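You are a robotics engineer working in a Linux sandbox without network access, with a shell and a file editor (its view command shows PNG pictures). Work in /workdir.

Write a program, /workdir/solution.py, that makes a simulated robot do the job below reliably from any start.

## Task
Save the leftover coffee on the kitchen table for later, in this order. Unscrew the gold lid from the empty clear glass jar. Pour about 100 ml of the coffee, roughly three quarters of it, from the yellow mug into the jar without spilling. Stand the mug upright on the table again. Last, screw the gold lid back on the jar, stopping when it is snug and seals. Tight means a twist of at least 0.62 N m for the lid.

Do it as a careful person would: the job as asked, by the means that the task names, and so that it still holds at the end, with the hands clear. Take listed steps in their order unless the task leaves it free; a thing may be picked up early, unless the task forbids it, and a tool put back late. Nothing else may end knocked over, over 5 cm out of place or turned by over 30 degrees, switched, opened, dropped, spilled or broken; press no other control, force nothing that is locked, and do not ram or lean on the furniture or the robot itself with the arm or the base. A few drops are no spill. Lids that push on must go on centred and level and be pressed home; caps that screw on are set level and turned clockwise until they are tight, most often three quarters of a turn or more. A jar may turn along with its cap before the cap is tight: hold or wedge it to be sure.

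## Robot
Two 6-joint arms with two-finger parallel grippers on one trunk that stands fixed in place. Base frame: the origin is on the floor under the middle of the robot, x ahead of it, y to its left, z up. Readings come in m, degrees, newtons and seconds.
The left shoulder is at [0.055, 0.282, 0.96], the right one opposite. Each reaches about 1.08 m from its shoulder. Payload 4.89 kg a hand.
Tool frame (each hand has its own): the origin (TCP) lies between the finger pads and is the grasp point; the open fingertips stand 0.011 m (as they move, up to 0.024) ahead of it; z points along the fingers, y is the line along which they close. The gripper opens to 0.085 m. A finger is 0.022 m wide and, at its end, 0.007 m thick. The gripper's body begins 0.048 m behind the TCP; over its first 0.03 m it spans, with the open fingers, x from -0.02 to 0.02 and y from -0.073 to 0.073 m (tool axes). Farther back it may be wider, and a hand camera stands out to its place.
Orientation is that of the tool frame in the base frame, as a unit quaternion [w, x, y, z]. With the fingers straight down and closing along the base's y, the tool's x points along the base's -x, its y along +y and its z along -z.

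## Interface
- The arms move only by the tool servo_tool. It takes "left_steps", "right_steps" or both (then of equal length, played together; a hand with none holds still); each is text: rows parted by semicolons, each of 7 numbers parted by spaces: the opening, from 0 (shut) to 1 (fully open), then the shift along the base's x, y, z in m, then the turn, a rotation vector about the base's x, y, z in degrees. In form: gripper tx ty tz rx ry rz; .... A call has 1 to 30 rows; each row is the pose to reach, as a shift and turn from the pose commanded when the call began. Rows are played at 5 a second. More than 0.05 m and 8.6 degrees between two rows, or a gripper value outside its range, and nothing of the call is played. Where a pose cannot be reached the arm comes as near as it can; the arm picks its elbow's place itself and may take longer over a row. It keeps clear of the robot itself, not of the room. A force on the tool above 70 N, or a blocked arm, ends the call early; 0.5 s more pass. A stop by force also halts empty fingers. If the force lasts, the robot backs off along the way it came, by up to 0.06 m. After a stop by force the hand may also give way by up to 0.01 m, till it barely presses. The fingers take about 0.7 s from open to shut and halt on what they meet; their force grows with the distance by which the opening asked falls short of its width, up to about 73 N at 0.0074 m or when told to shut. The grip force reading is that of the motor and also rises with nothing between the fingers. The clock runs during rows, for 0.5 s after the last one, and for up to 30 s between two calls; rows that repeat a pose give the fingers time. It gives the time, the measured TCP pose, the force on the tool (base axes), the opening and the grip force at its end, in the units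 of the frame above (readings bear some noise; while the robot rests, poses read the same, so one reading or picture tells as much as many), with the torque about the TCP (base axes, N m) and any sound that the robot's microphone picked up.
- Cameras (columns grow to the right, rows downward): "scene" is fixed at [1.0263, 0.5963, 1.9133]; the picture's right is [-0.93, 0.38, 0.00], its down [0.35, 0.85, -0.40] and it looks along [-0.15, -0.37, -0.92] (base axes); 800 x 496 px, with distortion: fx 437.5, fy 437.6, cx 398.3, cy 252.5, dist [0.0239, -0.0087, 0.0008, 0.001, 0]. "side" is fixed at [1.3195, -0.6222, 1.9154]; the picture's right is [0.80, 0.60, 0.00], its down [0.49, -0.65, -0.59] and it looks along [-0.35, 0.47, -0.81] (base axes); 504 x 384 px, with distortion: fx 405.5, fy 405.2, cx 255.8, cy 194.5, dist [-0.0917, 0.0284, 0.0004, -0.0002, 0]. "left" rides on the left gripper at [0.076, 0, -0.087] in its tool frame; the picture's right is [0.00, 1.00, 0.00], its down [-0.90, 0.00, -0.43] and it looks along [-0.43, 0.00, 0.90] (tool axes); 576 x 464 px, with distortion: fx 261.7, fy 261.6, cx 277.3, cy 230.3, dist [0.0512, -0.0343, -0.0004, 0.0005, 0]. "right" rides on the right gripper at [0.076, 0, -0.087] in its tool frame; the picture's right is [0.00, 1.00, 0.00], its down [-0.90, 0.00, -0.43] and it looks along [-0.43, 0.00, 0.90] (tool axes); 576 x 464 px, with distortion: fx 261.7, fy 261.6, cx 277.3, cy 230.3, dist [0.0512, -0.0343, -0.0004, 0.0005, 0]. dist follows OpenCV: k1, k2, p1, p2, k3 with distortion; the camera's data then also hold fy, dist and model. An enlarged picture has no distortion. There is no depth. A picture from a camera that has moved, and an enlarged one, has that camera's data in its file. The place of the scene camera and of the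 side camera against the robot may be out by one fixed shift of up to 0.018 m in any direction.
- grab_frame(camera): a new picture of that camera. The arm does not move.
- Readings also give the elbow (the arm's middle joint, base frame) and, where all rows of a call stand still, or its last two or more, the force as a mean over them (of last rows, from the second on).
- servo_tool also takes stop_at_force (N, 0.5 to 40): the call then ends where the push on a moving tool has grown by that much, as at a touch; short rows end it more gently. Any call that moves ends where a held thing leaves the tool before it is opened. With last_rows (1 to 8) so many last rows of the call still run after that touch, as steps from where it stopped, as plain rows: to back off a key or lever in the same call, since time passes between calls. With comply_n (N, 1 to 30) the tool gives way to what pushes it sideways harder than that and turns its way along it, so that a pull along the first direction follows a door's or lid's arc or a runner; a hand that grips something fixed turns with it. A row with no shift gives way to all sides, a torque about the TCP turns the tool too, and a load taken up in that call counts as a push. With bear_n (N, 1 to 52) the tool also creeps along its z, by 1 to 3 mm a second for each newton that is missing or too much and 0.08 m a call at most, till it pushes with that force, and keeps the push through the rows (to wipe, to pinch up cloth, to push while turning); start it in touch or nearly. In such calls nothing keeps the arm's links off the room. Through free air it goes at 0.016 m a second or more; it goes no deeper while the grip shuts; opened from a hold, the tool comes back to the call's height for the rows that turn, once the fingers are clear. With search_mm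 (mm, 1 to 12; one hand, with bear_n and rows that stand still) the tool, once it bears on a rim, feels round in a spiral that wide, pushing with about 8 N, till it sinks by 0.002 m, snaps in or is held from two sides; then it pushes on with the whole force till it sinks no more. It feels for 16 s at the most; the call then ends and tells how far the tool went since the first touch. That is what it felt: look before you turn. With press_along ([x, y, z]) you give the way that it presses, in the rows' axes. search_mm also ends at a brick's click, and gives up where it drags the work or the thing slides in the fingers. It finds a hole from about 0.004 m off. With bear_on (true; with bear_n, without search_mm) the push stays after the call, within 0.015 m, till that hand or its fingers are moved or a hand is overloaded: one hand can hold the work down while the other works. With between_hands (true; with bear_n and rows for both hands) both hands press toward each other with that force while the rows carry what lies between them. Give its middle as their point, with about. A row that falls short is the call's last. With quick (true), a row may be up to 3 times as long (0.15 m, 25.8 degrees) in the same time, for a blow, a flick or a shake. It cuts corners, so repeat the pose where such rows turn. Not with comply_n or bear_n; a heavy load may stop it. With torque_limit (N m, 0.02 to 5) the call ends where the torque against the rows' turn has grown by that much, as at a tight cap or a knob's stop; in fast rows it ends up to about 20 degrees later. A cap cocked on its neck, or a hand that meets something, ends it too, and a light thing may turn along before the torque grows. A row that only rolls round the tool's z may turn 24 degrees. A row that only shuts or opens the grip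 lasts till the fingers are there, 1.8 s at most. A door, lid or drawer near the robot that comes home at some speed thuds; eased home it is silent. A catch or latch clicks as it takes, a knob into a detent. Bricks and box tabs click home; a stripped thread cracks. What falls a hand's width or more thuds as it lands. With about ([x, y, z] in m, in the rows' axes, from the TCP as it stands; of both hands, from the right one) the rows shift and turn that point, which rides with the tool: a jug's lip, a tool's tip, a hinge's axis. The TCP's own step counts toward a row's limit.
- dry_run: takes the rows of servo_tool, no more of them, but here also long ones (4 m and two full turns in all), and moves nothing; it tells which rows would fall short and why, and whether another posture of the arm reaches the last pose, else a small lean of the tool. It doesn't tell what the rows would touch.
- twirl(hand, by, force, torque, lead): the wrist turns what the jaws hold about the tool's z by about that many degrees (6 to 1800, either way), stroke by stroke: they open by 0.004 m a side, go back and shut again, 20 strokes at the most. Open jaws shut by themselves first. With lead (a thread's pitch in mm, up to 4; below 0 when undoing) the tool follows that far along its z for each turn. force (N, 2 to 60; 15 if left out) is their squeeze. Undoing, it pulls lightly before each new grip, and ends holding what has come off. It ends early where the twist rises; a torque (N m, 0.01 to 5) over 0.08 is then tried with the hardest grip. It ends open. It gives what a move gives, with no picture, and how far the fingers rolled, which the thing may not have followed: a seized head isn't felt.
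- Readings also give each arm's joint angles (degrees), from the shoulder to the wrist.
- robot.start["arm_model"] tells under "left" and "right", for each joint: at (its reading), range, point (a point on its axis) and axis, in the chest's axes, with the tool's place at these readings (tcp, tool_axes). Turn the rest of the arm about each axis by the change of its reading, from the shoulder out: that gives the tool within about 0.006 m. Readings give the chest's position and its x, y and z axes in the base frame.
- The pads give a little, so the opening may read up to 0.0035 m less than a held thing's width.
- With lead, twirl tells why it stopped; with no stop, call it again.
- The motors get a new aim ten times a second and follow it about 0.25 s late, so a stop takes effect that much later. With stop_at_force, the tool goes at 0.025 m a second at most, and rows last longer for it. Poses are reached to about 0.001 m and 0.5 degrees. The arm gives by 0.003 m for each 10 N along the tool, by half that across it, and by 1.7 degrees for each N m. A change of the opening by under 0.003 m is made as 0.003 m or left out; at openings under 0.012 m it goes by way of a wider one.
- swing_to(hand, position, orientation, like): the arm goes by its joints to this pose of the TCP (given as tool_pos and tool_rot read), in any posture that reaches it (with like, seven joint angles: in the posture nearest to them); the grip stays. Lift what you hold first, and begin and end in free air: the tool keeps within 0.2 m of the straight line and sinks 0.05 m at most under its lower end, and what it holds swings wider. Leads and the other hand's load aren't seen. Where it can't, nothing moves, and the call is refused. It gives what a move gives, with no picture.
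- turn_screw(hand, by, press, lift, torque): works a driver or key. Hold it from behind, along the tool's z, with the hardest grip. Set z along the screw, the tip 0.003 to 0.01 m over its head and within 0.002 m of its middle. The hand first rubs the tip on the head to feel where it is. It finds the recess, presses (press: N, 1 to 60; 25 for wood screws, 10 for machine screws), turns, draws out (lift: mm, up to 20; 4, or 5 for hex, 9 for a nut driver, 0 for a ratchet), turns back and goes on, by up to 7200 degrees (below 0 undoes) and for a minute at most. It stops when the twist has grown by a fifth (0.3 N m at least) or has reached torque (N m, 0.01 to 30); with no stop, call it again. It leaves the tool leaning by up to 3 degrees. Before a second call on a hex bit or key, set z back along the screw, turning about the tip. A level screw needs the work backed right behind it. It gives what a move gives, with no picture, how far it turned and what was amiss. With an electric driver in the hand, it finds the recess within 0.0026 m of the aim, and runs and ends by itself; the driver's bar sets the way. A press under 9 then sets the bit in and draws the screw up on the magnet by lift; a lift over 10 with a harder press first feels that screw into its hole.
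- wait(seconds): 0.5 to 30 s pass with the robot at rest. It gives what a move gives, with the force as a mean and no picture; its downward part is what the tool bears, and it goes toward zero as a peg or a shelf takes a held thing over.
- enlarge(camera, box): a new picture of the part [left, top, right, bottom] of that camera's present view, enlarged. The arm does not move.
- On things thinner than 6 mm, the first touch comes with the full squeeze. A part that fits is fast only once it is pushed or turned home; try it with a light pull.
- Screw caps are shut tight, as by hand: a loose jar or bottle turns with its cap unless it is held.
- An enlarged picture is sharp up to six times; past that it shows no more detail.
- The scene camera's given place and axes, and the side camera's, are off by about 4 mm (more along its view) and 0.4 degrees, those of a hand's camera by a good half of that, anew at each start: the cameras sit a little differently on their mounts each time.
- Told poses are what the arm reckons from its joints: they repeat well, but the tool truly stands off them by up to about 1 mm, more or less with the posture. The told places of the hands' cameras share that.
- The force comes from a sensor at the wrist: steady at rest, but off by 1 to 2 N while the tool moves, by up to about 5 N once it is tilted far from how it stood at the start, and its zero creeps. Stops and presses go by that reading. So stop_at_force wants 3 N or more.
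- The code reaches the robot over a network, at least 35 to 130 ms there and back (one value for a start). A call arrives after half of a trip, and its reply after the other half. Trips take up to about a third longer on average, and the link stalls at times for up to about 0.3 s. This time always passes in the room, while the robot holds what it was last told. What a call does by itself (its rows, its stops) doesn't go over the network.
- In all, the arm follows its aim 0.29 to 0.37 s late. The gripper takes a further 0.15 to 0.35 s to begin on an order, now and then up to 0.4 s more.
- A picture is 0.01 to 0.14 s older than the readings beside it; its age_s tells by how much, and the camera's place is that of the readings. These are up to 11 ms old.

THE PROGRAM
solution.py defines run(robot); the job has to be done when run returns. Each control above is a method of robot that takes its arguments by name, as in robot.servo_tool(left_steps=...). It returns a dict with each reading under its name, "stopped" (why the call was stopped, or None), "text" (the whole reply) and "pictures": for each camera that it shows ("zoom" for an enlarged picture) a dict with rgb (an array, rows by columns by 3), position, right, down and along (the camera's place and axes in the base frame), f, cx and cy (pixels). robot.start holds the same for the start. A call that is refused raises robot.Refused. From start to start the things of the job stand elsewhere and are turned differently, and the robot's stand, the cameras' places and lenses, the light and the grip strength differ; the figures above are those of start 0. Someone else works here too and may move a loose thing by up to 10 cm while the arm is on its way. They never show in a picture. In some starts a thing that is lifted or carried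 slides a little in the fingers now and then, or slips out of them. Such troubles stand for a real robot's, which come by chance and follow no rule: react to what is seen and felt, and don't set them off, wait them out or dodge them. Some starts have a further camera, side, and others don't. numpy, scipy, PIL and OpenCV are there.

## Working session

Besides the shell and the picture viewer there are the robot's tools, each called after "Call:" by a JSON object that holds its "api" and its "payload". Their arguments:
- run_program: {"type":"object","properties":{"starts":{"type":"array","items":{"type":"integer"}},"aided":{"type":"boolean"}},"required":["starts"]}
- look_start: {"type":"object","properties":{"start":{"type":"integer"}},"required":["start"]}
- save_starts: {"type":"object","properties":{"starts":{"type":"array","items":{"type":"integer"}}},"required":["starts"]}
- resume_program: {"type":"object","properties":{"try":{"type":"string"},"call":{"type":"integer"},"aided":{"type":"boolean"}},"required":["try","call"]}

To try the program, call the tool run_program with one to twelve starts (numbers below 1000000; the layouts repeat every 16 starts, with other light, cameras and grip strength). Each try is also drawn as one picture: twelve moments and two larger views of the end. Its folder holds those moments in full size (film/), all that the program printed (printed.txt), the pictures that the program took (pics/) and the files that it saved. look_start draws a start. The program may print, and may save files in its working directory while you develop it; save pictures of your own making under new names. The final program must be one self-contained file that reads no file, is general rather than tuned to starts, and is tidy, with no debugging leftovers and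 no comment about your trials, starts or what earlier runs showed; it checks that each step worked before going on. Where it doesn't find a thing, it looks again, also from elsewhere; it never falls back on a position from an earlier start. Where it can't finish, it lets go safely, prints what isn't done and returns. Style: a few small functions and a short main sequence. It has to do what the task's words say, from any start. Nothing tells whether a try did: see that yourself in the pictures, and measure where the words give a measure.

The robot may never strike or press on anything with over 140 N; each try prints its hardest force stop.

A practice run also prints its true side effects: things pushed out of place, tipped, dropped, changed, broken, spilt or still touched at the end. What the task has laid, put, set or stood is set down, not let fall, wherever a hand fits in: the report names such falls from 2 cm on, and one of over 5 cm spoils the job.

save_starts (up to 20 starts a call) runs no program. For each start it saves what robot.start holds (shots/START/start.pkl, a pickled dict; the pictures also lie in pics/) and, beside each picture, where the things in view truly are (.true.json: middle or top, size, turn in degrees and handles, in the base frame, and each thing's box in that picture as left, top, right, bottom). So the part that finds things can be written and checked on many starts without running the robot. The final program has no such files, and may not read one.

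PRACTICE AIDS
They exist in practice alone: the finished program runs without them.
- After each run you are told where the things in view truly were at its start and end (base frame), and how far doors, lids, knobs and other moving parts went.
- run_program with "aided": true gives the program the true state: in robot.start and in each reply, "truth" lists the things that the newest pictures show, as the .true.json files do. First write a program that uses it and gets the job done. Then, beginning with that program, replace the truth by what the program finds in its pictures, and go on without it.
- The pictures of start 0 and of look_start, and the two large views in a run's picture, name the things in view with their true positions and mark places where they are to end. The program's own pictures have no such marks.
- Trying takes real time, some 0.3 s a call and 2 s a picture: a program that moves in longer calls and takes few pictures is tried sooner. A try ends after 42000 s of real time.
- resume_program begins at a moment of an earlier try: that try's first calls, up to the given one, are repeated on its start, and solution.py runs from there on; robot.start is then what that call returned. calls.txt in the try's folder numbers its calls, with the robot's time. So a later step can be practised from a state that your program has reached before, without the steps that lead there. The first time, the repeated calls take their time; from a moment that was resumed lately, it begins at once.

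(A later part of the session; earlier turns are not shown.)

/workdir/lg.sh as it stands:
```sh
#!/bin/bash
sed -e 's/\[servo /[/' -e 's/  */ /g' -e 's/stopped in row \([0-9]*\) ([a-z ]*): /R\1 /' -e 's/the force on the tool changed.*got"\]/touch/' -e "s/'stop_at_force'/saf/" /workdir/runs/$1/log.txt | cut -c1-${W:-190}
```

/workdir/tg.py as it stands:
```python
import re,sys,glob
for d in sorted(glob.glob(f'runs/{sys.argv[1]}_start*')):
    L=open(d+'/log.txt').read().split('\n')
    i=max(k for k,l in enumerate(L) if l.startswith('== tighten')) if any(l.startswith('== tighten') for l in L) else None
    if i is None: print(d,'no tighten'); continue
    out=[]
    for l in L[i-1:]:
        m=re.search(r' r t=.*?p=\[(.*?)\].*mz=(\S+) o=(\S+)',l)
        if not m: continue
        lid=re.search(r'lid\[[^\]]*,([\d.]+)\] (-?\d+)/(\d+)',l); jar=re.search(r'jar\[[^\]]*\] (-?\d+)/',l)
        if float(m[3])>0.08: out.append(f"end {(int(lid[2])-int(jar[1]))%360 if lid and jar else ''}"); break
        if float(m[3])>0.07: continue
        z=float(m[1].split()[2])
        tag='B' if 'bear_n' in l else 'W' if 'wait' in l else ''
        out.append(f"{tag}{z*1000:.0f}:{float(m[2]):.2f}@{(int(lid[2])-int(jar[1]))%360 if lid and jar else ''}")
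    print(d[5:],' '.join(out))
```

```bash
cd /workdir && W=230 bash lg.sh 025_start48 | sed -n '20,110p'
```

```text
[r t=15.7] p=[ 0.7608 -0.0894 1.1097] f=[ 0.2 -1.9 0.2] mz=0.09 o=0.0852 jar[0.779,0.11,0.8] 85/1 lid[0.778,0.11,0.845] 85/1 mug[0.87,-0.008,0.8] 130/0
 pic r #5
 find_fingers [-0.3 -1.5 2.4] 0.39
[swing r t=17.5] p=[ 0.5803 -0.2604 1.0797] f=[ 0.5 -2.3 0.3] mz=0.11 o=0.0852 jar[0.779,0.11,0.8] 85/1 lid[0.778,0.11,0.845] 85/1 mug[0.87,-0.008,0.8] 130/0
[swing l t=18.4] p=[0.5798 0.2599 1.0798] f=[ 0.2 2.3 -1.6] mz=-0.42 o=0.0852 jar[0.779,0.11,0.8] 85/1 lid[0.778,0.11,0.845] 85/1 mug[0.87,-0.008,0.8] 130/0
[r t=22.2] p=[0.7604 0.084 0.9688] f=[ 0.1 -1.5 0.2] mz=0.07 o=0.0852 jar[0.779,0.11,0.8] 85/1 lid[0.778,0.11,0.845] 85/1 mug[0.87,-0.008,0.8] 130/0
 pic r #6
 find_fingers [-1.7 -1. 2.5] 0.49
 find_circle ring None 0.23
== hold_jar
[r t=24.4] p=[0.7592 0.086 0.9707] f=[-0.4 -2.1 0.2] mz=0.07 o=0.0852 jar[0.779,0.11,0.8] 85/1 lid[0.778,0.11,0.845] 85/1 mug[0.87,-0.008,0.8] 130/0
 pic r #7
 find_fingers [-1.2 -0.9 2.3] 0.47
 find_circle lid [0.7774 0.1104 0.853 ] 0.98
[l t=26.4] p=[0.6073 0.1421 0.9506] f=[ 0.4 2.9 -2. ] mz=-0.49 o=0.0852 jar[0.779,0.11,0.8] 85/1 lid[0.778,0.11,0.845] 85/1 mug[0.87,-0.008,0.8] 130/0
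[l t=28.3] p=[0.7109 0.1231 0.8245] f=[ 0.4 3.5 -1.8] mz=-0.58 o=0.0852 jar[0.779,0.11,0.8] 85/1 lid[0.778,0.11,0.845] 85/1 mug[0.87,-0.008,0.8] 130/0
 pic r #8
 find_fingers [-4.2 0.8 6.4] 0.47
 find_circle lid [0.7773 0.1105 0.853 ] 0.98
[l t=32.0] p=[0.7742 0.111 0.8102] f=[-0.1 2.8 -1.8] mz=-0.46 o=0.0852 {saf: 8} jar[0.779,0.11,0.8] 85/1 lid[0.778,0.11,0.845] 85/1 mug[0.87,-0.008,0.8] 130/0
[l t=33.6] p=[0.774 0.111 0.8102] f=[-0.2 2.9 -1.7] mz=-0.5 o=0.0733 jar[0.779,0.11,0.8] 86/1 lid[0.779,0.111,0.845] 86/1 mug[0.87,-0.008,0.8] 130/0
[l t=34.8] p=[0.7746 0.1115 0.8282] f=[ 0.4 2.6 -4.9] mz=-0.49 o=0.0733 jar[0.78,0.11,0.818] 86/1 lid[0.779,0.111,0.863] 86/1 mug[0.87,-0.008,0.8] 130/0
[l t=35.6] p=[0.7619 0.0972 0.8284] f=[ 0.2 3.1 -3.5] mz=-0.51 o=0.0733 jar[0.767,0.096,0.818] 86/1 lid[0.767,0.097,0.863] 86/1 mug[0.87,-0.008,0.8] 130/0
[l t=38.0] p=[0.7625 0.0969 0.8103] f=[ 0.6 2.9 -1.4] mz=-0.51 o=0.0733 {saf: 4} ["R9 touch jar[0.767,0.096,0.8] 86/1 lid[0.767,0.097,0.845] 86/1 mug[0.87,-0.008,0.8] 130/0
== unscrew
[r t=38.9] p=[0.7474 0.0713 0.9717] f=[ 0.2 -1.5 0.6] mz=0.08 o=0.0852 jar[0.767,0.096,0.8] 86/1 lid[0.767,0.097,0.845] 86/1 mug[0.87,-0.008,0.8] 130/0
 pic r #9
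 find_fingers [-4.6 0.5 6.3] 0.37
 find_circle lid [0.7648 0.097 0.853 ] 0.97
[r t=41.8] p=[0.7642 0.0973 0.9134] f=[-0.4 -0.4 0. ] mz=0.01 o=0.0852 jar[0.767,0.096,0.8] 86/1 lid[0.767,0.097,0.845] 86/1 mug[0.87,-0.008,0.8] 130/0
 pic r #10
 find_circle near lid [0.7645 0.0969 0.853 ] 0.96
[r t=44.7] p=[0.7654 0.0971 0.8609] f=[-0.4 -0.4 0.2] mz=0.01 o=0.0852 {saf: 8} jar[0.767,0.096,0.8] 86/1 lid[0.767,0.097,0.845] 86/1 mug[0.87,-0.008,0.8] 130/0
[r t=47.3] p=[0.7656 0.0973 0.8611] f=[ 0.2 -0.3 0.5] mz=0.01 o=0.0627 jar[0.767,0.096,0.8] 86/1 lid[0.767,0.096,0.845] 86/1 mug[0.87,-0.008,0.8] 130/0
[r t=49.8] p=[0.7648 0.0963 0.8621] f=[-0.9 -1.9 0.3] mz=-0.08 o=0.0627 jar[0.766,0.097,0.8] 94/0 lid[0.766,0.097,0.846] 176/0 mug[0.87,-0.008,0.8] 130/0
[r t=51.5] p=[0.7657 0.0969 0.862 ] f=[-0.6 -0.3 0. ] mz=0.0 o=0.0736 jar[0.765,0.096,0.8] 94/1 lid[0.766,0.096,0.846] 176/1 mug[0.87,-0.008,0.8] 130/0
[r t=53.2] p=[0.7644 0.097 0.8623] f=[-0.1 -0.5 -0.2] mz=0.0 o=0.0736 jar[0.765,0.096,0.8] 94/1 lid[0.766,0.096,0.846] 176/1 mug[0.87,-0.008,0.8] 130/0
[r t=55.5] p=[0.7645 0.0972 0.8624] f=[-0.3 -0.5 2.3] mz=0.0 o=0.0624 jar[0.765,0.096,0.8] 94/1 lid[0.766,0.096,0.846] 176/1 mug[0.87,-0.008,0.8] 130/0
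[r t=58.2] p=[0.7647 0.0965 0.8636] f=[-3. -3.4 3. ] mz=-0.08 o=0.0624 jar[0.766,0.097,0.8] 94/1 lid[0.766,0.097,0.847] -94/1 mug[0.87,-0.008,0.8] 130/0
[r t=59.7] p=[0.7646 0.0965 0.8623] f=[-0.2 -0.7 -0.2] mz=0.0 o=0.0736 jar[0.765,0.096,0.8] 94/1 lid[0.766,0.096,0.847] -94/1 mug[0.87,-0.008,0.8] 130/0
[r t=61.4] p=[0.7648 0.0974 0.8637] f=[-0.3 -0.9 -0.2] mz=0.01 o=0.0736 jar[0.765,0.096,0.8] 94/1 lid[0.766,0.096,0.847] -94/1 mug[0.87,-0.008,0.8] 130/0
[r t=63.7] p=[0.7644 0.0974 0.864 ] f=[-0.9 -0.5 2.3] mz=-0.01 o=0.0627 jar[0.765,0.096,0.8] 94/1 lid[0.766,0.096,0.847] -94/1 mug[0.87,-0.008,0.8] 130/0
[r t=66.4] p=[0.7645 0.0966 0.865 ] f=[-0.9 -3.6 2. ] mz=-0.07 o=0.0627 jar[0.765,0.097,0.8] 94/1 lid[0.766,0.097,0.848] -4/1 mug[0.87,-0.008,0.8] 130/0
[r t=68.0] p=[0.7642 0.0964 0.8665] f=[-1.1 -1.4 -0.5] mz=-0.01 o=0.0627 {saf: 6} ["R5 touch jar[0.766,0.097,0.802] 94/1 lid[0.766,0.097,0.85] -4/1 mug[0.87,-0.008,0.8] 130/0
[r t=69.5] p=[0.764 0.0975 0.8662] f=[-0.2 -0.3 -0.2] mz=0.0 o=0.0733 jar[0.766,0.097,0.802] 94/1 lid[0.766,0.097,0.85] -4/1 mug[0.87,-0.008,0.8] 130/0
[r t=71.2] p=[0.7654 0.0969 0.8638] f=[-0.3 -0.3 0.2] mz=0.01 o=0.0733 jar[0.766,0.097,0.802] 94/1 lid[0.766,0.097,0.85] -4/1 mug[0.87,-0.008,0.8] 130/0
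[r t=73.5] p=[0.7658 0.097 0.8643] f=[-0.1 -0.4 0.8] mz=0.0 o=0.0624 jar[0.765,0.097,0.802] 94/1 lid[0.766,0.097,0.849] -4/1 mug[0.87,-0.008,0.8] 130/0
[r t=76.0] p=[0.7657 0.0971 0.8648] f=[ 0. -0.1 0.2] mz=0.0 o=0.0624 jar[0.766,0.097,0.802] 94/1 lid[0.766,0.097,0.85] 86/1 mug[0.87,-0.008,0.8] 130/0
[r t=78.1] p=[0.7654 0.0968 0.877 ] f=[-0.2 0. -0.5] mz=0.0 o=0.0624 {saf: 6} jar[0.765,0.097,0.802] 94/1 lid[0.766,0.097,0.862] 86/1 mug[0.87,-0.008,0.8] 130/0
== FAULT lay_lid
[r t=79.2] p=[0.7653 0.0967 0.8919] f=[-0.2 -0.6 -0.5] mz=0.0 o=0.0624 jar[0.766,0.097,0.802] 94/1 lid[0.766,0.097,0.877] 86/1 mug[0.87,-0.008,0.8] 130/0
[r t=80.9] p=[0.7654 0.0967 0.8918] f=[-0.2 -0.4 -0.7] mz=0.0 o=0.0852 jar[0.766,0.097,0.802] 94/1 lid[0.766,0.097,0.85] 85/1 mug[0.87,-0.008,0.8] 130/0
[r t=82.8] p=[0.7655 0.0968 0.8918] f=[-0.4 -0.1 -0.7] mz=0.0 o=0.0 jar[0.766,0.097,0.802] 94/1 lid[0.766,0.097,0.85] 85/1 mug[0.87,-0.008,0.8] 130/0
== recover right
[r t=84.9] p=[0.7656 0.0968 0.8918] f=[-0.3 -0.2 -0.6] mz=0.0 o=0.0852 jar[0.766,0.097,0.802] 94/1 lid[0.766,0.097,0.85] 85/1 mug[0.87,-0.008,0.8] 130/0
[r t=86.4] p=[0.7647 0.0974 0.9923] f=[-0.3 -0.4 -0.4] mz=-0.01 o=0.0852 jar[0.765,0.097,0.802] 94/1 lid[0.766,0.097,0.85] 85/1 mug[0.87,-0.008,0.8] 130/0
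== recover left
[l t=87.9] p=[0.7622 0.0975 0.8117] f=[ 0.8 3.1 -2.2] mz=-0.53 o=0.0852 jar[0.765,0.097,0.8] 94/0 lid[0.764,0.097,0.848] 86/0 mug[0.87,-0.008,0.8] 130/0
[l t=89.8] p=[0.6061 0.1277 0.842 ] f=[ 0.6 3. -1.1] mz=-0.51 o=0.0852 jar[0.765,0.097,0.8] 94/0 lid[0.764,0.097,0.848] 86/0 mug[0.87,-0.008,0.8] 130/0
[swing r t=93.1] p=[ 0.5799 -0.2606 1.0799] f=[ 0.5 -1.4 0. ] mz=0.08 o=0.0852 jar[0.765,0.097,0.8] 94/0 lid[0.764,0.097,0.848] 86/0 mug[0.87,-0.008,0.8] 130/0
[l t=95.0] p=[0.6061 0.1272 1.0009] f=[ 0.3 2.5 -2.2] mz=-0.46 o=0.0852 jar[0.765,0.097,0.8] 94/0 lid[0.764,0.097,0.848] 86/0 mug[0.87,-0.008,0.8] 130/0
[swing l t=96.4] p=[0.5801 0.2603 1.08 ] f=[-0.1 2.1 -2. ] mz=-0.37 o=0.0852 jar[0.765,0.097,0.8] 94/0 lid[0.764,0.097,0.848] 86/0 mug[0.87,-0.008,0.8] 130/0
[r t=99.1] p=[0.7471 0.0716 0.9684] f=[ 0.2 -2.1 0.2] mz=0.1 o=0.0852 jar[0.765,0.097,0.8] 94/0 lid[0.764,0.097,0.848] 86/0 mug[0.87,-0.008,0.8] 130/0
 pic r #11
 find_fingers [-1.6 -1.1 2.3] 0.42
 find_circle ring None 0.25
== hold_jar
[r t=100.4] p=[0.747 0.0715 0.9714] f=[ 0.2 -1.7 0.4] mz=0.07 o=0.0852 jar[0.765,0.097,0.8] 94/0 lid[0.764,0.097,0.848] 86/0 mug[0.87,-0.008,0.8] 130/0
 pic r #12
 find_fingers [-1.4 -1.1 1.9] 0.41
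 find_circle lid [0.7629 0.0978 0.853 ] 0.98
[l t=102.7] p=[0.5936 0.1353 0.9502] f=[ 0. 3.1 -2.1] mz=-0.53 o=0.0852 jar[0.765,0.097,0.8] 94/0 lid[0.764,0.097,0.848] 86/0 mug[0.87,-0.008,0.8] 130/0
[l t=104.5] p=[0.6972 0.1126 0.8246] f=[ 0.1 3. -2.1] mz=-0.48 o=0.0852 jar[0.765,0.097,0.8] 94/0 lid[0.764,0.097,0.848] 86/0 mug[0.87,-0.008,0.8] 130/0
 pic r #13
 find_fingers [-1.4 -1.1 2. ] 0.39
 find_circle lid [0.7628 0.0979 0.853 ] 0.98
[l t=108.2] p=[0.7602 0.0981 0.8104] f=[-0.6 3.3 -1.6] mz=-0.53 o=0.0852 {saf: 8} jar[0.765,0.097,0.8] 94/0 lid[0.764,0.097,0.848] 86/0 mug[0.87,-0.008,0.8] 130/0
[l t=110.5] p=[0.7601 0.0982 0.8105] f=[-0.9 3.3 -1.4] mz=-0.51 o=0.0716 jar[0.765,0.097,0.8] 94/0 lid[0.764,0.097,0.848] 85/0 mug[0.87,-0.008,0.8] 130/0
== unscrew
[r t=111.4] p=[0.7454 0.0726 0.9716] f=[ 0.2 -2.3 0.1] mz=0.11 o=0.0852 jar[0.765,0.097,0.8] 94/0 lid[0.764,0.097,0.848] 85/0 mug[0.87,-0.008,0.8] 130/0
 pic r #14
 find_fingers [-5.7 1.3 7.4] 0.35
 find_circle lid [0.7628 0.0978 0.853 ] 0.97
[r t=114.0] p=[0.7628 0.0977 0.9132] f=[-0.5 -0.2 0.1] mz=0.01 o=0.0852 jar[0.765,0.097,0.8] 94/0 lid[0.764,0.097,0.848] 85/0 mug[0.87,-0.008,0.8] 130/0
 pic r #15
 find_circle near lid [0.7625 0.0979 0.853 ] 0.67
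[r t=117.0] p=[0.7625 0.0977 0.8611] f=[ 0.2 -0.6 -0.3] mz=0.01 o=0.0852 {saf: 8} jar[0.765,0.097,0.8] 94/0 lid[0.764,0.097,0.848] 85/0 mug[0.87,-0.008,0.8] 130/0
[r t=119.3] p=[0.7628 0.0981 0.8617] f=[0.7 0.1 2.7] mz=0.01 o=0.0627 jar[0.764,0.097,0.8] 94/0 lid[0.764,0.097,0.848] 85/0 mug[0.87,-0.008,0.8] 130/0
[r t=122.2] p=[0.7724 0.1036 0.8706] f=[13.6 6.6 0.1] mz=-0.03 o=0.0248 ['R10 the held thing left the tool; the commanded pose is now the measured one'] jar[0.748,0.088,0.804] 92/13 lid[0.737,0.088,0.851] 85/13 mug[0.87,-0.008,0.8
[r t=124.5] p=[0.7701 0.1028 0.8694] f=[-0.4 -0.2 0.1] mz=0.01 o=0.0736 jar[0.751,0.09,0.804] 92/13 lid[0.744,0.086,0.851] 74/13 mug[0.87,-0.008,0.8] 130/0
REFUSED servo_tool right the right arm refused (row 1 steps farther than a row can; nothing moved)
```

```bash
cd /workdir && W=230 bash lg.sh 025_start55 | grep -n "FAULT" ; W=230 bash lg.sh 025_start55 | awk '/FAULT/{f=1} f' | head -40; python3 tg.py 025 | cut -c1-500
```

```text
168:== FAULT seat_lid
== FAULT seat_lid
== seat_lid
[r t=203.1] p=[0.6714 0.0736 0.9599] f=[ 0.1 -1.5 0. ] mz=0.08 o=0.0852 jar[0.69,0.099,0.8] -1/1 lid[0.69,-0.076,0.759] -8/3 mug[0.821,-0.009,0.8] 130/0
 pic r #27
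 find_fingers [-9.1 1.6 11.2] 0.37
 find_circle ring [0.6893 0.1002 0.829 ] 0.92
[r t=205.0] p=[ 0.672 -0.1017 0.9595] f=[ 1.1 -0.9 0. ] mz=0.14 o=0.0852 jar[0.69,0.099,0.8] -1/1 lid[0.69,-0.076,0.759] -8/3 mug[0.821,-0.009,0.8] 130/0
 pic r #28
 find_fingers [-0.6 -1.7 2.7] 0.46
 find_circle lid [ 0.6904 -0.0757 0.766 ] 0.99
[r t=209.6] p=[ 0.691 -0.0754 0.8259] f=[ 0.8 -1. -0.3] mz=0.02 o=0.0852 jar[0.69,0.099,0.8] -1/1 lid[0.69,-0.076,0.759] -8/3 mug[0.821,-0.009,0.8] 130/0
 pic r #29
 find_circle near lid [ 0.6904 -0.0764 0.766 ] 0.89
[r t=212.5] p=[ 0.6899 -0.0754 0.7746] f=[ 0.8 -0.3 0. ] mz=0.02 o=0.0852 {saf: 8} jar[0.69,0.099,0.8] -1/1 lid[0.69,-0.076,0.759] -8/3 mug[0.821,-0.009,0.8] 130/0
[r t=214.8] p=[ 0.6899 -0.0754 0.7748] f=[ 0.8 -0.6 0.7] mz=0.03 o=0.0624 jar[0.69,0.099,0.8] -1/1 lid[0.689,-0.075,0.759] -8/2 mug[0.821,-0.009,0.8] 130/0
[r t=216.2] p=[ 0.69 -0.0757 0.8929] f=[ 0.1 -0.4 -0.9] mz=-0.03 o=0.0624 jar[0.69,0.099,0.8] -1/1 lid[0.689,-0.076,0.877] -8/2 mug[0.821,-0.009,0.8] 130/0
[r t=218.9] p=[0.6893 0.1076 0.8925] f=[ 0.1 -1.4 -1.2] mz=-0.01 o=0.0624 jar[0.69,0.099,0.8] -1/1 lid[0.688,0.108,0.876] 1/2 mug[0.821,-0.009,0.8] 130/0
[r t=221.3] p=[0.6896 0.1074 0.8738] f=[ 0.1 -0.2 1.3] mz=0.02 o=0.0624 {saf: 4} ["R9 touch jar[0.69,0.099,0.8] -1/1 lid[0.689,0.107,0.858] 1/2 mug[0.821,-0.009,0.8] 130/0
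== tighten
[r t=225.0] p=[0.6897 0.1065 0.8729] f=[ 0.6 -1.9 4.7] mz=0.03 o=0.0624 {'bear_n': 5, 'torque_limit': 0.3} jar[0.69,0.099,0.8] -1/1 lid[0.689,0.107,0.857] -86/2 mug[0.821,-0.009,0.8] 130/0
[r t=226.9] p=[0.6896 0.1065 0.873 ] f=[-0.1 -1.5 0.6] mz=0.0 o=0.0732 jar[0.69,0.099,0.8] -1/1 lid[0.684,0.12,0.847] -88/37 mug[0.821,-0.009,0.8] 130/0
REFUSED servo_tool right the right arm refused (row 1 steps farther than a row can; nothing moved)
== recover right
[r t=228.4] p=[0.6896 0.1065 0.8731] f=[ 0.1 -1.3 0.5] mz=0.0 o=0.0852 jar[0.69,0.099,0.8] -1/1 lid[0.684,0.12,0.847] -88/37 mug[0.821,-0.009,0.8] 130/0
[r t=229.8] p=[0.6897 0.1069 0.9705] f=[-0.8 -0.6 -1.2] mz=0.02 o=0.0852 jar[0.69,0.099,0.8] -1/1 lid[0.684,0.12,0.847] -88/37 mug[0.821,-0.009,0.8] 130/0
== recover left
[l t=231.3] p=[0.686 0.0997 0.8096] f=[-2.1 0.4 2.4] mz=-0.04 o=0.0848 jar[0.69,0.099,0.8] -1/1 lid[0.681,0.123,0.844] -90/43 mug[0.821,-0.009,0.8] 130/0
[l t=233.2] p=[0.5328 0.1397 0.8414] f=[-1.7 -0.1 2.4] mz=0.01 o=0.0848 ['heard: thud'] jar[0.69,0.099,0.8] -1/2 mug[0.821,-0.009,0.8] 130/0
[r t=234.2] p=[0.6897 0.1069 1.0011] f=[ 0.3 -1.3 -0.7] mz=0.01 o=0.0852 jar[0.69,0.099,0.8] -1/2 mug[0.821,-0.009,0.8] 130/0
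[swing r t=236.6] p=[ 0.5803 -0.2597 1.0804] f=[-0.1 -0.5 -0.4] mz=0.05 o=0.0852 jar[0.69,0.099,0.8] -1/2 mug[0.821,-0.009,0.8] 130/0
[l t=238.4] p=[0.533 0.1403 1.0008] f=[-1.9 1. 2.7] mz=-0.13 o=0.0848 jar[0.69,0.099,0.8] -1/2 mug[0.821,-0.009,0.8] 130/0
[swing l t=239.7] p=[0.5799 0.2602 1.0804] f=[-2.2 0. 2.1] mz=-0.01 o=0.0848 jar[0.69,0.099,0.8] -1/2 mug[0.821,-0.009,0.8] 130/0
[r t=243.3] p=[0.6717 0.0735 0.9687] f=[ 0.1 -1.3 -0.4] mz=0.08 o=0.0852 jar[0.69,0.099,0.8] -1/2 mug[0.821,-0.009,0.8] 130/0
 pic r #30
 find_fingers [-6. 0.2 7.9] 0.36
 find_circle ring [0.689 0.0998 0.829 ] 0.91
[r t=246.2] p=[ 0.6723 -0.0995 0.9595] f=[-0.4 -1. 0.5] mz=0.05 o=0.0852 jar[0.69,0.099,0.8] -1/2 mug[0.821,-0.009,0.8] 130/0
 pic r #31
 find_fingers [-0.9 -1.6 2.9] 0.44
 find_circle lid None 0.02
025_start4242 864:0.02@269 B863:0.07@182 864:0.01@182 B862:0.07@95 861:0.02@95 B860:-0.34@21 860:0.13@21 860:0.45@20 860:0.53@18 860:0.62@16 860:0.71@15 860:0.81@13 end 12
runs/025_start48 no tighten
025_start51 864:-0.01@253 B863:0.05@166 861:0.00@166 B860:0.05@79 861:-0.01@80 B860:-0.21@5 860:0.29@5 860:0.46@5 860:0.54@3 860:0.60@1 860:0.67@359 860:0.77@357 860:0.85@355 end 356
025_start52 864:0.00@0 B863:0.07@273 862:0.03@273 B860:0.00@186 864:0.01@186 B863:-0.15@112 863:0.40@112 863:0.45@111 863:0.54@110 863:0.63@108 863:0.71@106 863:0.80@104 863:0.87@102 end 103
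025_start53 872:0.01@269 B872:0.06@182 862:-0.05@189 B861:0.10@102 862:-0.01@102 B861:0.08@15 861:0.02@15 B861:-0.27@301 861:0.13@301 861:0.42@300 861:0.48@298 861:0.59@296 861:0.68@294 861:0.79@293 861:0.84@292 end 291
025_start55 874:0.02@2 B873:0.03@275 end 273
025_start56 871:-0.02@356 B862:0.09@269 861:0.00@268 B860:0.01@182 860:0.02@181 B860:0.02@95 860:0.03@94 B860:-0.12@66 860:0.25@66 860:0.47@65 860:0.55@63 860:0.61@61 860:0.70@59 860:0.81@57 end 58
025_start600006 863:0.02@1 B862:0.05@274 861:-0.01@274 B860:0.04@188 861:-0.02@187 B860:-0.25@113 860:0.27@112 860:0.42@111 860:0.50@109 860:0.58@107 860:0.67@106 860:0.78@104 860:0.87@102 end 102
025_start62 863:-0.01@356 B862:0.07@269 861:-0.02@269 B859:0.03@182 861:-0.02@181 B860:-0.31@107 860:0.25@107 860:0.44@106 860:0.53@104 860:0.61@102 860:0.67@101 860:0.76@99 860:0.83@98 end 98
025_start98765 863:0.02@275 B862:0.08@188 861:0.02@188 B860:0.07@102 861:0.00@102 B860:-0.10@27 860:0.24@27 860:0.45@25 860:0.54@23 860:0.62@22 860:0.70@20 860:0.79@19 860:0.87@17 end 17
```

```bash
cd /workdir && (python3 tg.py 023; python3 tg.py 024) | cut -c1-90; for s in 53 56 51 52; do head -1 runs/025_start$s/log.txt; done; tail -1 solution.py; cat runs/025_start48/printed.txt; grep -n "left the tool" runs/02[345]*/log.txt | cut -c1-200
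```

```text
023_start36 863:0.00@358 B861:0.07@271 861:0.01@272 B860:0.02@184 862:-0.03@184 B862:-0.38
023_start37 863:-0.03@271 B862:0.04@184 861:-0.03@184 B860:0.05@97 861:0.00@97 B860:-0.16@
023_start38 864:0.00@355 B863:0.05@268 862:-0.02@268 B860:0.08@182 863:0.00@182 B863:-0.35
023_start39 871:0.01@3 B862:0.06@276 861:0.00@276 B860:0.02@189 861:0.00@189 B860:0.03@102
023_start40 864:0.01@358 B863:0.05@271 861:-0.02@271 B860:0.03@184 861:-0.01@184 B860:-0.2
023_start41 864:0.01@269 B863:0.07@182 861:0.00@182 B860:0.07@95 861:0.01@95 B860:-0.17@21
023_start43 872:0.00@5 B863:0.03@278 861:-0.02@278 B860:0.02@191 860:-0.03@191 B859:0.00@1
023_start44 864:0.01@1 B862:0.06@275 862:0.02@274 B861:0.07@187 862:0.00@187 B862:-0.23@11
023_start45 864:0.01@5 B863:0.09@278 862:0.03@278 B861:0.06@191 861:0.02@191 B860:-0.19@11
023_start46 864:-0.02@3 B863:0.07@276 861:-0.01@276 B860:0.08@189 860:0.00@189 B860:-0.41@
023_start47 864:0.02@1 B862:0.07@274 861:0.01@274 B860:0.10@187 861:0.00@187 B860:-0.22@11
023_start48 864:0.00@354 B863:0.06@267 861:0.01@267 B860:0.06@181 861:0.01@181 B860:-0.43@
024_start1001 863:0.02@357 B862:0.05@270 861:-0.01@270 B860:0.06@183 860:0.00@183 B860:-0.
024_start2018 863:-0.06@3 B862:0.08@276 862:0.01@276 B861:0.08@189 861:0.00@189 B860:-0.30
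024_start3011 864:0.00@270 B862:0.04@183 861:0.02@183 B860:0.06@96 860:-0.01@96 B860:-0.07
024_start31415 865:0.02@358 B863:0.07@272 864:0.02@272 B863:0.11@185 861:0.01@185 B861:0.0
024_start40 870:0.00@3 B862:0.07@276 861:0.01@276 B860:0.07@189 864:-0.01@189 B862:0.07@10
024_start40004 863:-0.02@358 B862:0.07@272 864:0.00@272 B862:0.06@185 863:0.01@185 B862:-0
runs/024_start4242 no tighten
024_start50005 863:0.02@2 B862:0.08@275 860:-0.02@275 B860:0.07@188 860:-0.01@188 B859:-0.
024_start600006 870:0.01@23 B862:0.06@296 861:0.00@296 B860:0.06@209 861:0.01@209 B860:0.0
024_start700007 863:0.00@3 B862:0.07@276 862:0.02@275 B861:0.08@189 861:0.00@188 B860:-0.3
024_start812345 863:0.00@0 B862:0.07@273 862:0.01@273 B861:0.07@186 862:0.00@186 B861:-0.4
024_start98765 863:0.01@15 B862:0.08@288 863:0.01@288 B862:0.07@201 863:0.01@201 B862:-0.3
layout 5 seat_off(0.004, 0)
layout 8 move_jar(0.04, 0.09)
layout 3 lid_drop_table()
layout 4 short_pour(14)
FAULTS = {0: "lid_drop_jar(0.015)", 3: "lid_drop_table()", 4: "short_pour(14)", 5: "seat_off(0.004, 0)", 7: "seat_off(0, 0.007)", 8: "move_jar(0.04, 0.09)", 14: "move_lid(0.0, -0.0001); short_pour(30)"}
Mishap: injected: the held thing left the tool.
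Mishap: the right arm refused (row 1 steps farther than a row can; nothing moved).
Mishap: the lid is no longer between the fingers.
Mishap: the right arm refused (row 1 steps farther than a row can; nothing moved).
Mishap: the lid is no longer between the fingers.
Mishap: the right arm refused (row 1 steps farther than a row can; nothing moved).
Mishap: the right arm refused (row 1 steps farther than a row can; nothing moved).
Mishap: the lid is no longer between the fingers.
Not done: open jar, pour, stand mug, close jar, stand clear
runs/024_start600006/log.txt:88:[servo l t=109.0] p=[ 0.9303 -0.0204  0.953 ] f=[ 0.5 -0.2 -0.7] mz=-0.07 o=0.0408  ['stopped in row 11 (left hand): the held thing left the tool; the commanded pose is
runs/024_start98765/log.txt:84:[servo l t=105.0] p=[ 0.8312 -0.0205  0.9239] f=[ 0.9 -0.1  0.5] mz=-0.03 o=0.0232  ['stopped in row 9 (left hand): the held thing left the tool; the commanded pose is n
runs/025_start48/log.txt:108:[servo r t=122.2] p=[0.7724 0.1036 0.8706] f=[13.6  6.6  0.1] mz=-0.03 o=0.0248  ['stopped in row 10 (right hand): the held thing left the tool; the commanded pose is now 
runs/025_start48/log.txt:156:[servo r t=185.1] p=[0.7828 0.0659 0.8651] f=[-0.4 -1.4 -0.4] mz=0.02 o=0.0  ['stopped in row 1 (right hand): the held thing left the tool; the commanded pose is now the m
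runs/025_start48/log.txt:199:[servo r t=238.5] p=[0.7701 0.0866 0.8615] f=[ 7.1 -3.8 -1.3] mz=-0.27 o=0.0576  ['stopped in row 5 (right hand): the held thing left the tool; the commanded pose is now t
runs/025_start48/log.txt:246:[servo r t=299.7] p=[0.7759 0.0692 0.8682] f=[  9.2 -34.3  16.4] mz=0.86 o=0.0236  ['stopped in row 2 (right hand): the held thing left the tool; the commanded pose is now
runs/025_start48/log.txt:292:[servo r t=360.9] p=[0.7879 0.0842 0.8727] f=[ 1.   0.2 -0.1] mz=-0.01 o=0.0  ['stopped in row 7 (right hand): the held thing left the tool; the commanded pose is now the 
runs/025_start51/log.txt:90:[servo l t=108.5] p=[ 0.8303 -0.0202  0.9359] f=[-0.1 -0.3 -0.8] mz=-0.01 o=0.0539  ['stopped in row 10 (left hand): the held thing left the tool; the commanded pose is now
```

```bash
cd /workdir && W=260 bash lg.sh 025_start48 | sed -n '110,205p' | sed 's/mug\[[^]]*\] 130\/0//' | grep -v find_fingers; cat runs/025_start48/calls.txt | sed -n '60,75p' | cut -c1-200
```

```text
REFUSED servo_tool right the right arm refused (row 1 steps farther than a row can; nothing moved)
== recover right
[r t=128.6] p=[0.7711 0.0841 0.8744] f=[ 19.1 -32.8 3.5] mz=1.43 o=0.0736 jar[0.743,0.1,0.806] 89/23 lid[0.729,0.1,0.851] 72/23 
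[r t=131.5] p=[0.7771 0.0765 0.8745] f=[-0.2 -0.2 -0.2] mz=0.0 o=0.0852 ["right hand out of reach, approached as far as the arm can: row 1 (row 1: the arm can't take that pose from this posture; short by 0.0 m and 4.0 degrees)"] jar[0.751,0.091,0.805] 90/23 li
[r t=133.0] p=[0.7577 0.1046 0.9719] f=[ 0.1 -0.8 -0.3] mz=0.0 o=0.0852 jar[0.751,0.09,0.805] 90/23 lid[0.737,0.089,0.851] 72/23 
== recover left
[l t=133.9] p=[0.7609 0.0981 0.8181] f=[-0.3 2.3 -4.7] mz=-0.41 o=0.0712 jar[0.762,0.098,0.809] 90/22 lid[0.749,0.098,0.855] 72/22 
[l t=135.2] p=[0.7604 0.0976 0.8146] f=[ 0.6 3.1 -1.7] mz=-0.54 o=0.0712 {saf: 4} ["R4 touch jar[0.762,0.097,0.805] 90/22 lid[0.748,0.097,0.851] 72/22 
[l t=136.7] p=[0.7604 0.0976 0.8146] f=[ 0.5 2.9 -1.6] mz=-0.5 o=0.0852 jar[0.777,0.092,0.8] 97/1 lid[0.782,0.088,0.848] 78/1 
[l t=138.6] p=[0.6057 0.1318 0.8458] f=[ 0.8 3.3 -2.1] mz=-0.57 o=0.0852 jar[0.776,0.092,0.8] 97/1 lid[0.781,0.089,0.848] 78/1 
[r t=139.6] p=[0.7576 0.1047 1.0005] f=[ 0. -0.7 -0.1] mz=0.01 o=0.0852 jar[0.776,0.092,0.8] 97/1 lid[0.781,0.089,0.848] 78/1 
[swing r t=142.4] p=[ 0.5802 -0.26 1.0803] f=[ 0.2 -1.6 0.4] mz=0.08 o=0.0852 jar[0.776,0.092,0.8] 97/1 lid[0.781,0.089,0.848] 78/1 
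[l t=144.3] p=[0.6051 0.1325 1.0011] f=[ 0.4 2.2 -2.6] mz=-0.41 o=0.0852 jar[0.776,0.092,0.8] 97/1 lid[0.781,0.089,0.848] 78/1 
[swing l t=145.6] p=[0.58 0.2607 1.08 ] f=[ 0.7 2.4 -2. ] mz=-0.46 o=0.0852 jar[0.776,0.092,0.8] 97/1 lid[0.781,0.089,0.848] 78/1 
[r t=148.3] p=[0.744 0.0719 0.967 ] f=[-0.3 -1.7 0. ] mz=0.06 o=0.0852 jar[0.776,0.092,0.8] 97/1 lid[0.781,0.089,0.848] 78/1 
 pic r #16
 find_circle ring None 0.22
== hold_jar
[r t=149.6] p=[0.7449 0.0715 0.9717] f=[ 0.1 -1.6 -0.1] mz=0.08 o=0.0852 jar[0.776,0.092,0.8] 97/1 lid[0.781,0.089,0.848] 78/1 
 pic r #17
 find_circle lid [0.7803 0.0889 0.853 ] 0.91
[l t=151.8] p=[0.6116 0.1278 0.9497] f=[ 0.3 2.9 -2. ] mz=-0.51 o=0.0852 jar[0.776,0.092,0.8] 97/1 lid[0.781,0.089,0.848] 78/1 
[l t=153.7] p=[0.714 0.104 0.8255] f=[-0.4 3.1 -2.1] mz=-0.49 o=0.0852 jar[0.776,0.092,0.8] 97/1 lid[0.781,0.089,0.848] 78/1 
 pic r #18
 find_circle lid [0.7794 0.0894 0.853 ] 0.96
[l t=157.4] p=[0.7775 0.09 0.8094] f=[-0.1 3. -1.3] mz=-0.5 o=0.0852 {saf: 8} jar[0.776,0.092,0.8] 97/1 lid[0.781,0.089,0.848] 78/1 
[l t=160.1] p=[0.7772 0.09 0.8095] f=[-0.2 3.4 -1.6] mz=-0.54 o=0.0724 jar[0.776,0.09,0.8] 96/1 lid[0.781,0.085,0.848] 76/1 
[l t=161.2] p=[0.7773 0.0899 0.8277] f=[ 0.8 3.1 -4. ] mz=-0.55 o=0.0724 jar[0.776,0.09,0.818] 96/1 lid[0.78,0.086,0.866] 76/1 
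[l t=162.1] p=[0.7716 0.0857 0.8282] f=[ 0.3 3.5 -3.4] mz=-0.58 o=0.0724 jar[0.771,0.086,0.819] 96/1 lid[0.775,0.081,0.866] 76/1 
[l t=164.5] p=[0.7719 0.0859 0.8096] f=[ 0.3 3.4 -1. ] mz=-0.5 o=0.0721 {saf: 4} ["R9 touch jar[0.771,0.086,0.801] 95/1 lid[0.775,0.082,0.848] 76/1 
== unscrew
[r t=165.4] p=[0.7565 0.0594 0.972 ] f=[-0.3 -1.9 0.1] mz=0.06 o=0.0852 jar[0.771,0.086,0.801] 95/1 lid[0.775,0.082,0.848] 76/1 
 pic r #19
 find_circle lid [0.7749 0.0818 0.853 ] 0.9
[r t=168.1] p=[0.7751 0.0815 0.9126] f=[-0.3 -0.7 0.1] mz=0.01 o=0.0852 jar[0.77,0.086,0.801] 95/1 lid[0.774,0.081,0.848] 76/1 
 pic r #20
 find_circle near lid [0.774 0.0803 0.853 ] 0.88
[r t=171.0] p=[0.7747 0.0827 0.8614] f=[-0.3 -0.1 -0.1] mz=0.01 o=0.0852 {saf: 8} jar[0.77,0.086,0.801] 95/1 lid[0.774,0.081,0.848] 76/1 
[r t=173.4] p=[0.7749 0.0827 0.8618] f=[-2.1 -1.6 1. ] mz=1.6 o=0.0621 jar[0.771,0.086,0.8] 92/1 lid[0.776,0.082,0.848] 73/1 
[r t=176.7] p=[0.7732 0.0868 0.8624] f=[-1.6 11. -2.5] mz=-0.35 o=0.0624 jar[0.762,0.083,0.801] 149/1 lid[0.769,0.084,0.848] 130/1 
[r t=179.2] p=[0.7732 0.0882 0.8624] f=[ 0.1 -0.5 -0.4] mz=0.0 o=0.074 jar[0.763,0.088,0.8] 152/2 lid[0.77,0.089,0.848] 132/2 
[r t=180.9] p=[0.7766 0.0761 0.8619] f=[-0.5 0. -0.4] mz=0.0 o=0.074 jar[0.763,0.088,0.801] 152/2 lid[0.77,0.089,0.848] 132/2 
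[r t=185.1] p=[0.7828 0.0659 0.8651] f=[-0.4 -1.4 -0.4] mz=0.02 o=0.0 ['R1 the held thing left the tool; the commanded pose is now the measured one'] jar[0.757,0.096,0.801] 153/4 lid[0.759,0.1,0.848] 133/4 
== recover right
[r t=187.2] p=[0.7831 0.0658 0.865 ] f=[-0.3 -0.6 -0.5] mz=0.0 o=0.0852 jar[0.757,0.096,0.801] 152/4 lid[0.759,0.099,0.848] 133/4 
[r t=188.7] p=[0.7847 0.0706 0.9644] f=[-0.1 -0.3 -1. ] mz=0.0 o=0.0852 jar[0.757,0.096,0.801] 152/4 lid[0.759,0.099,0.848] 133/4 
== recover left
[l t=189.6] p=[0.7717 0.0854 0.819 ] f=[ 0.1 3. -4.5] mz=-0.52 o=0.0707 jar[0.762,0.088,0.81] 152/4 lid[0.765,0.09,0.858] 133/4 
[l t=191.4] p=[0.772 0.0854 0.8099] f=[ 0.5 2.8 -0.7] mz=-0.49 o=0.0707 {saf: 4} ["R6 touch jar[0.763,0.087,0.801] 152/4 lid[0.765,0.09,0.848] 133/4 
[l t=192.9] p=[0.772 0.0855 0.8099] f=[ 0.4 3.2 -1.4] mz=-0.55 o=0.0852 jar[0.764,0.087,0.8] 152/1 lid[0.769,0.089,0.847] 133/1 
[l t=194.8] p=[0.6169 0.1224 0.8404] f=[ 1. 3.3 -1.9] mz=-0.57 o=0.0852 jar[0.764,0.087,0.8] 152/1 lid[0.769,0.089,0.847] 133/1 
[r t=196.0] p=[0.7825 0.0696 0.9996] f=[ 0.1 -0.1 -0.4] mz=-0.01 o=0.0852 jar[0.764,0.087,0.8] 152/1 lid[0.769,0.089,0.847] 133/1 
[swing r t=199.0] p=[ 0.5801 -0.2599 1.0798] f=[ 0.2 -1.6 0.2] mz=0.09 o=0.0852 jar[0.764,0.087,0.8] 152/1 lid[0.769,0.089,0.847] 133/1 
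[l t=200.9] p=[0.6178 0.1225 1.001 ] f=[ 0.2 3.4 -1.8] mz=-0.57 o=0.0852 jar[0.764,0.087,0.8] 152/1 lid[0.769,0.089,0.847] 133/1 
[swing l t=202.2] p=[0.5795 0.2601 1.0799] f=[-0.2 2.9 -2.4] mz=-0.49 o=0.0852 jar[0.764,0.087,0.8] 152/1 lid[0.769,0.089,0.847] 133/1 
[r t=204.9] p=[0.7561 0.0557 0.9677] f=[ 0.1 -1.7 0.2] mz=0.09 o=0.0852 jar[0.764,0.087,0.8] 152/1 lid[0.769,0.089,0.847] 133/1 
 pic r #21
 find_circle ring None 0.26
== hold_jar
[r t=206.1] p=[0.7573 0.056 0.9719] f=[ 0.3 -1.9 -0.1] mz=0.08 o=0.0852 jar[0.764,0.087,0.8] 152/1 lid[0.769,0.089,0.847] 133/1 
 pic r #22
 find_circle lid [0.7685 0.09 0.853 ] 0.93
[l t=208.3] p=[0.6007 0.1293 0.9503] f=[ 0.4 3.5 -1.8] mz=-0.59 o=0.0852 jar[0.764,0.087,0.8] 152/1 lid[0.769,0.089,0.847] 133/1 
[l t=210.2] p=[0.7024 0.1059 0.8252] f=[-0.1 2.7 -1.8] mz=-0.42 o=0.0852 jar[0.764,0.087,0.8] 152/1 lid[0.769,0.089,0.847] 133/1 
 pic r #23
 find_circle lid [0.7687 0.0899 0.853 ] 0.91
[l t=213.9] p=[0.7658 0.0904 0.8099] f=[-0.5 2.9 -2.2] mz=-0.48 o=0.0852 {saf: 8} jar[0.764,0.087,0.8] 152/1 lid[0.769,0.089,0.847] 133/1 
[l t=215.8] p=[0.7656 0.0904 0.8098] f=[-0.7 3.3 -1.3] mz=-0.56 o=0.0716 jar[0.766,0.09,0.8] 153/1 lid[0.772,0.093,0.847] 134/1 
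== unscrew
[r t=216.7] p=[0.7503 0.0646 0.9718] f=[-0.1 -2.1 -0.1] mz=0.08 o=0.0852 jar[0.766,0.09,0.8] 153/1 lid[0.772,0.093,0.847] 134/1 
 pic r #24
 find_circle lid [0.7712 0.0936 0.853 ] 0.91
[r t=219.3] p=[0.7708 0.0932 0.9133] f=[-0.1 -0.4 0. ] mz=0.01 o=0.0852 jar[0.766,0.09,0.8] 153/1 lid[0.772,0.093,0.847] 134/1 
 pic r #25
 find_circle near lid [0.7708 0.0919 0.853 ] 0.89
[r t=222.3] p=[0.7715 0.0932 0.8608] f=[-0.2 -0.3 0.2] mz=0.0 o=0.0852 {saf: 8} jar[0.766,0.09,0.8] 153/1 lid[0.772,0.093,0.848] 134/1 
[r t=228.2] p=[0.7718 0.0918 0.8614] f=[-2.3 -7.5 2.5] mz=0.02 o=0.0656 jar[0.767,0.09,0.8] 152/1 lid[0.773,0.093,0.847] 132/1 
[r t=230.7] p=[0.7825 0.1002 0.8737] f=[35.6 22.8 10.6] mz=-0.6 o=0.0269 jar[0.752,0.083,0.803] 152/11 lid[0.748,0.084,0.85] 133/11 
[r t=232.6] p=[0.7792 0.0963 0.866 ] f=[27.6 13.7 2.6] mz=-0.76 o=0.0736 jar[0.753,0.084,0.805] 152/22 lid[0.741,0.088,0.851] 132/22 
[r t=234.4] p=[0.7634 0.089 0.8572] f=[-1.4 -5.4 -1. ] mz=0.18 o=0.0736 jar[0.765,0.091,0.805] 152/20 lid[0.754,0.097,0.851] 132/20 
[r t=236.8] p=[0.7615 0.0881 0.8622] f=[-7.3 -6.2 8.8] mz=0.03 o=0.0636 jar[0.767,0.091,0.805] 152/21 lid[0.756,0.096,0.851] 132/21 
[r t=238.5] p=[0.7701 0.0866 0.8615] f=[ 7.1 -3.8 -1.3] mz=-0.27 o=0.0576 ['R5 the held thing left the tool; the commanded pose is now the measured one'] jar[0.761,0.092,0.805] 155/22 lid[0.749,0.097,0.851] 135/22 
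[r t=241.1] p=[0.7703 0.0864 0.862 ] f=[-0.2 0. -0.8] mz=-0.01 o=0.0733 jar[0.764,0.091,0.805] 154/22 lid[0.751,0.097,0.851] 134/22 
REFUSED servo_tool right the right arm refused (row 1 steps farther than a row can; nothing moved)
== recover right
[r t=243.3] p=[0.7587 0.0901 0.8709] f=[ 0. 0. -0.6] mz=-0.01 o=0.0733 jar[0.764,0.091,0.806] 154/22 lid[0.751,0.097,0.851] 134/22 
[r t=245.4] p=[0.7622 0.0877 0.8504] f=[-0.2 -0.3 0.4] mz=0.02 o=0.0733 {saf: 4} jar[0.764,0.091,0.805] 154/22 lid[0.751,0.097,0.851] 134/22 
[r t=247.1] p=[0.762 0.0876 0.8502] f=[-0.2 0. -0.4] mz=0.01 o=0.0852 jar[0.764,0.091,0.805] 154/22 lid[0.751,0.097,0.851] 134/22 
60 100.5 s grab_frame
61 102.7 s servo_tool
62 104.5 s servo_tool
63 104.6 s grab_frame
64 108.2 s servo_tool
65 110.5 s servo_tool
66 111.4 s servo_tool
67 111.5 s grab_frame
68 114.0 s servo_tool
69 114.1 s grab_frame
70 117.0 s servo_tool
71 119.3 s servo_tool
72 122.2 s servo_tool
73 124.5 s servo_tool
74 128.6 s servo_tool
75 131.5 s servo_tool
```

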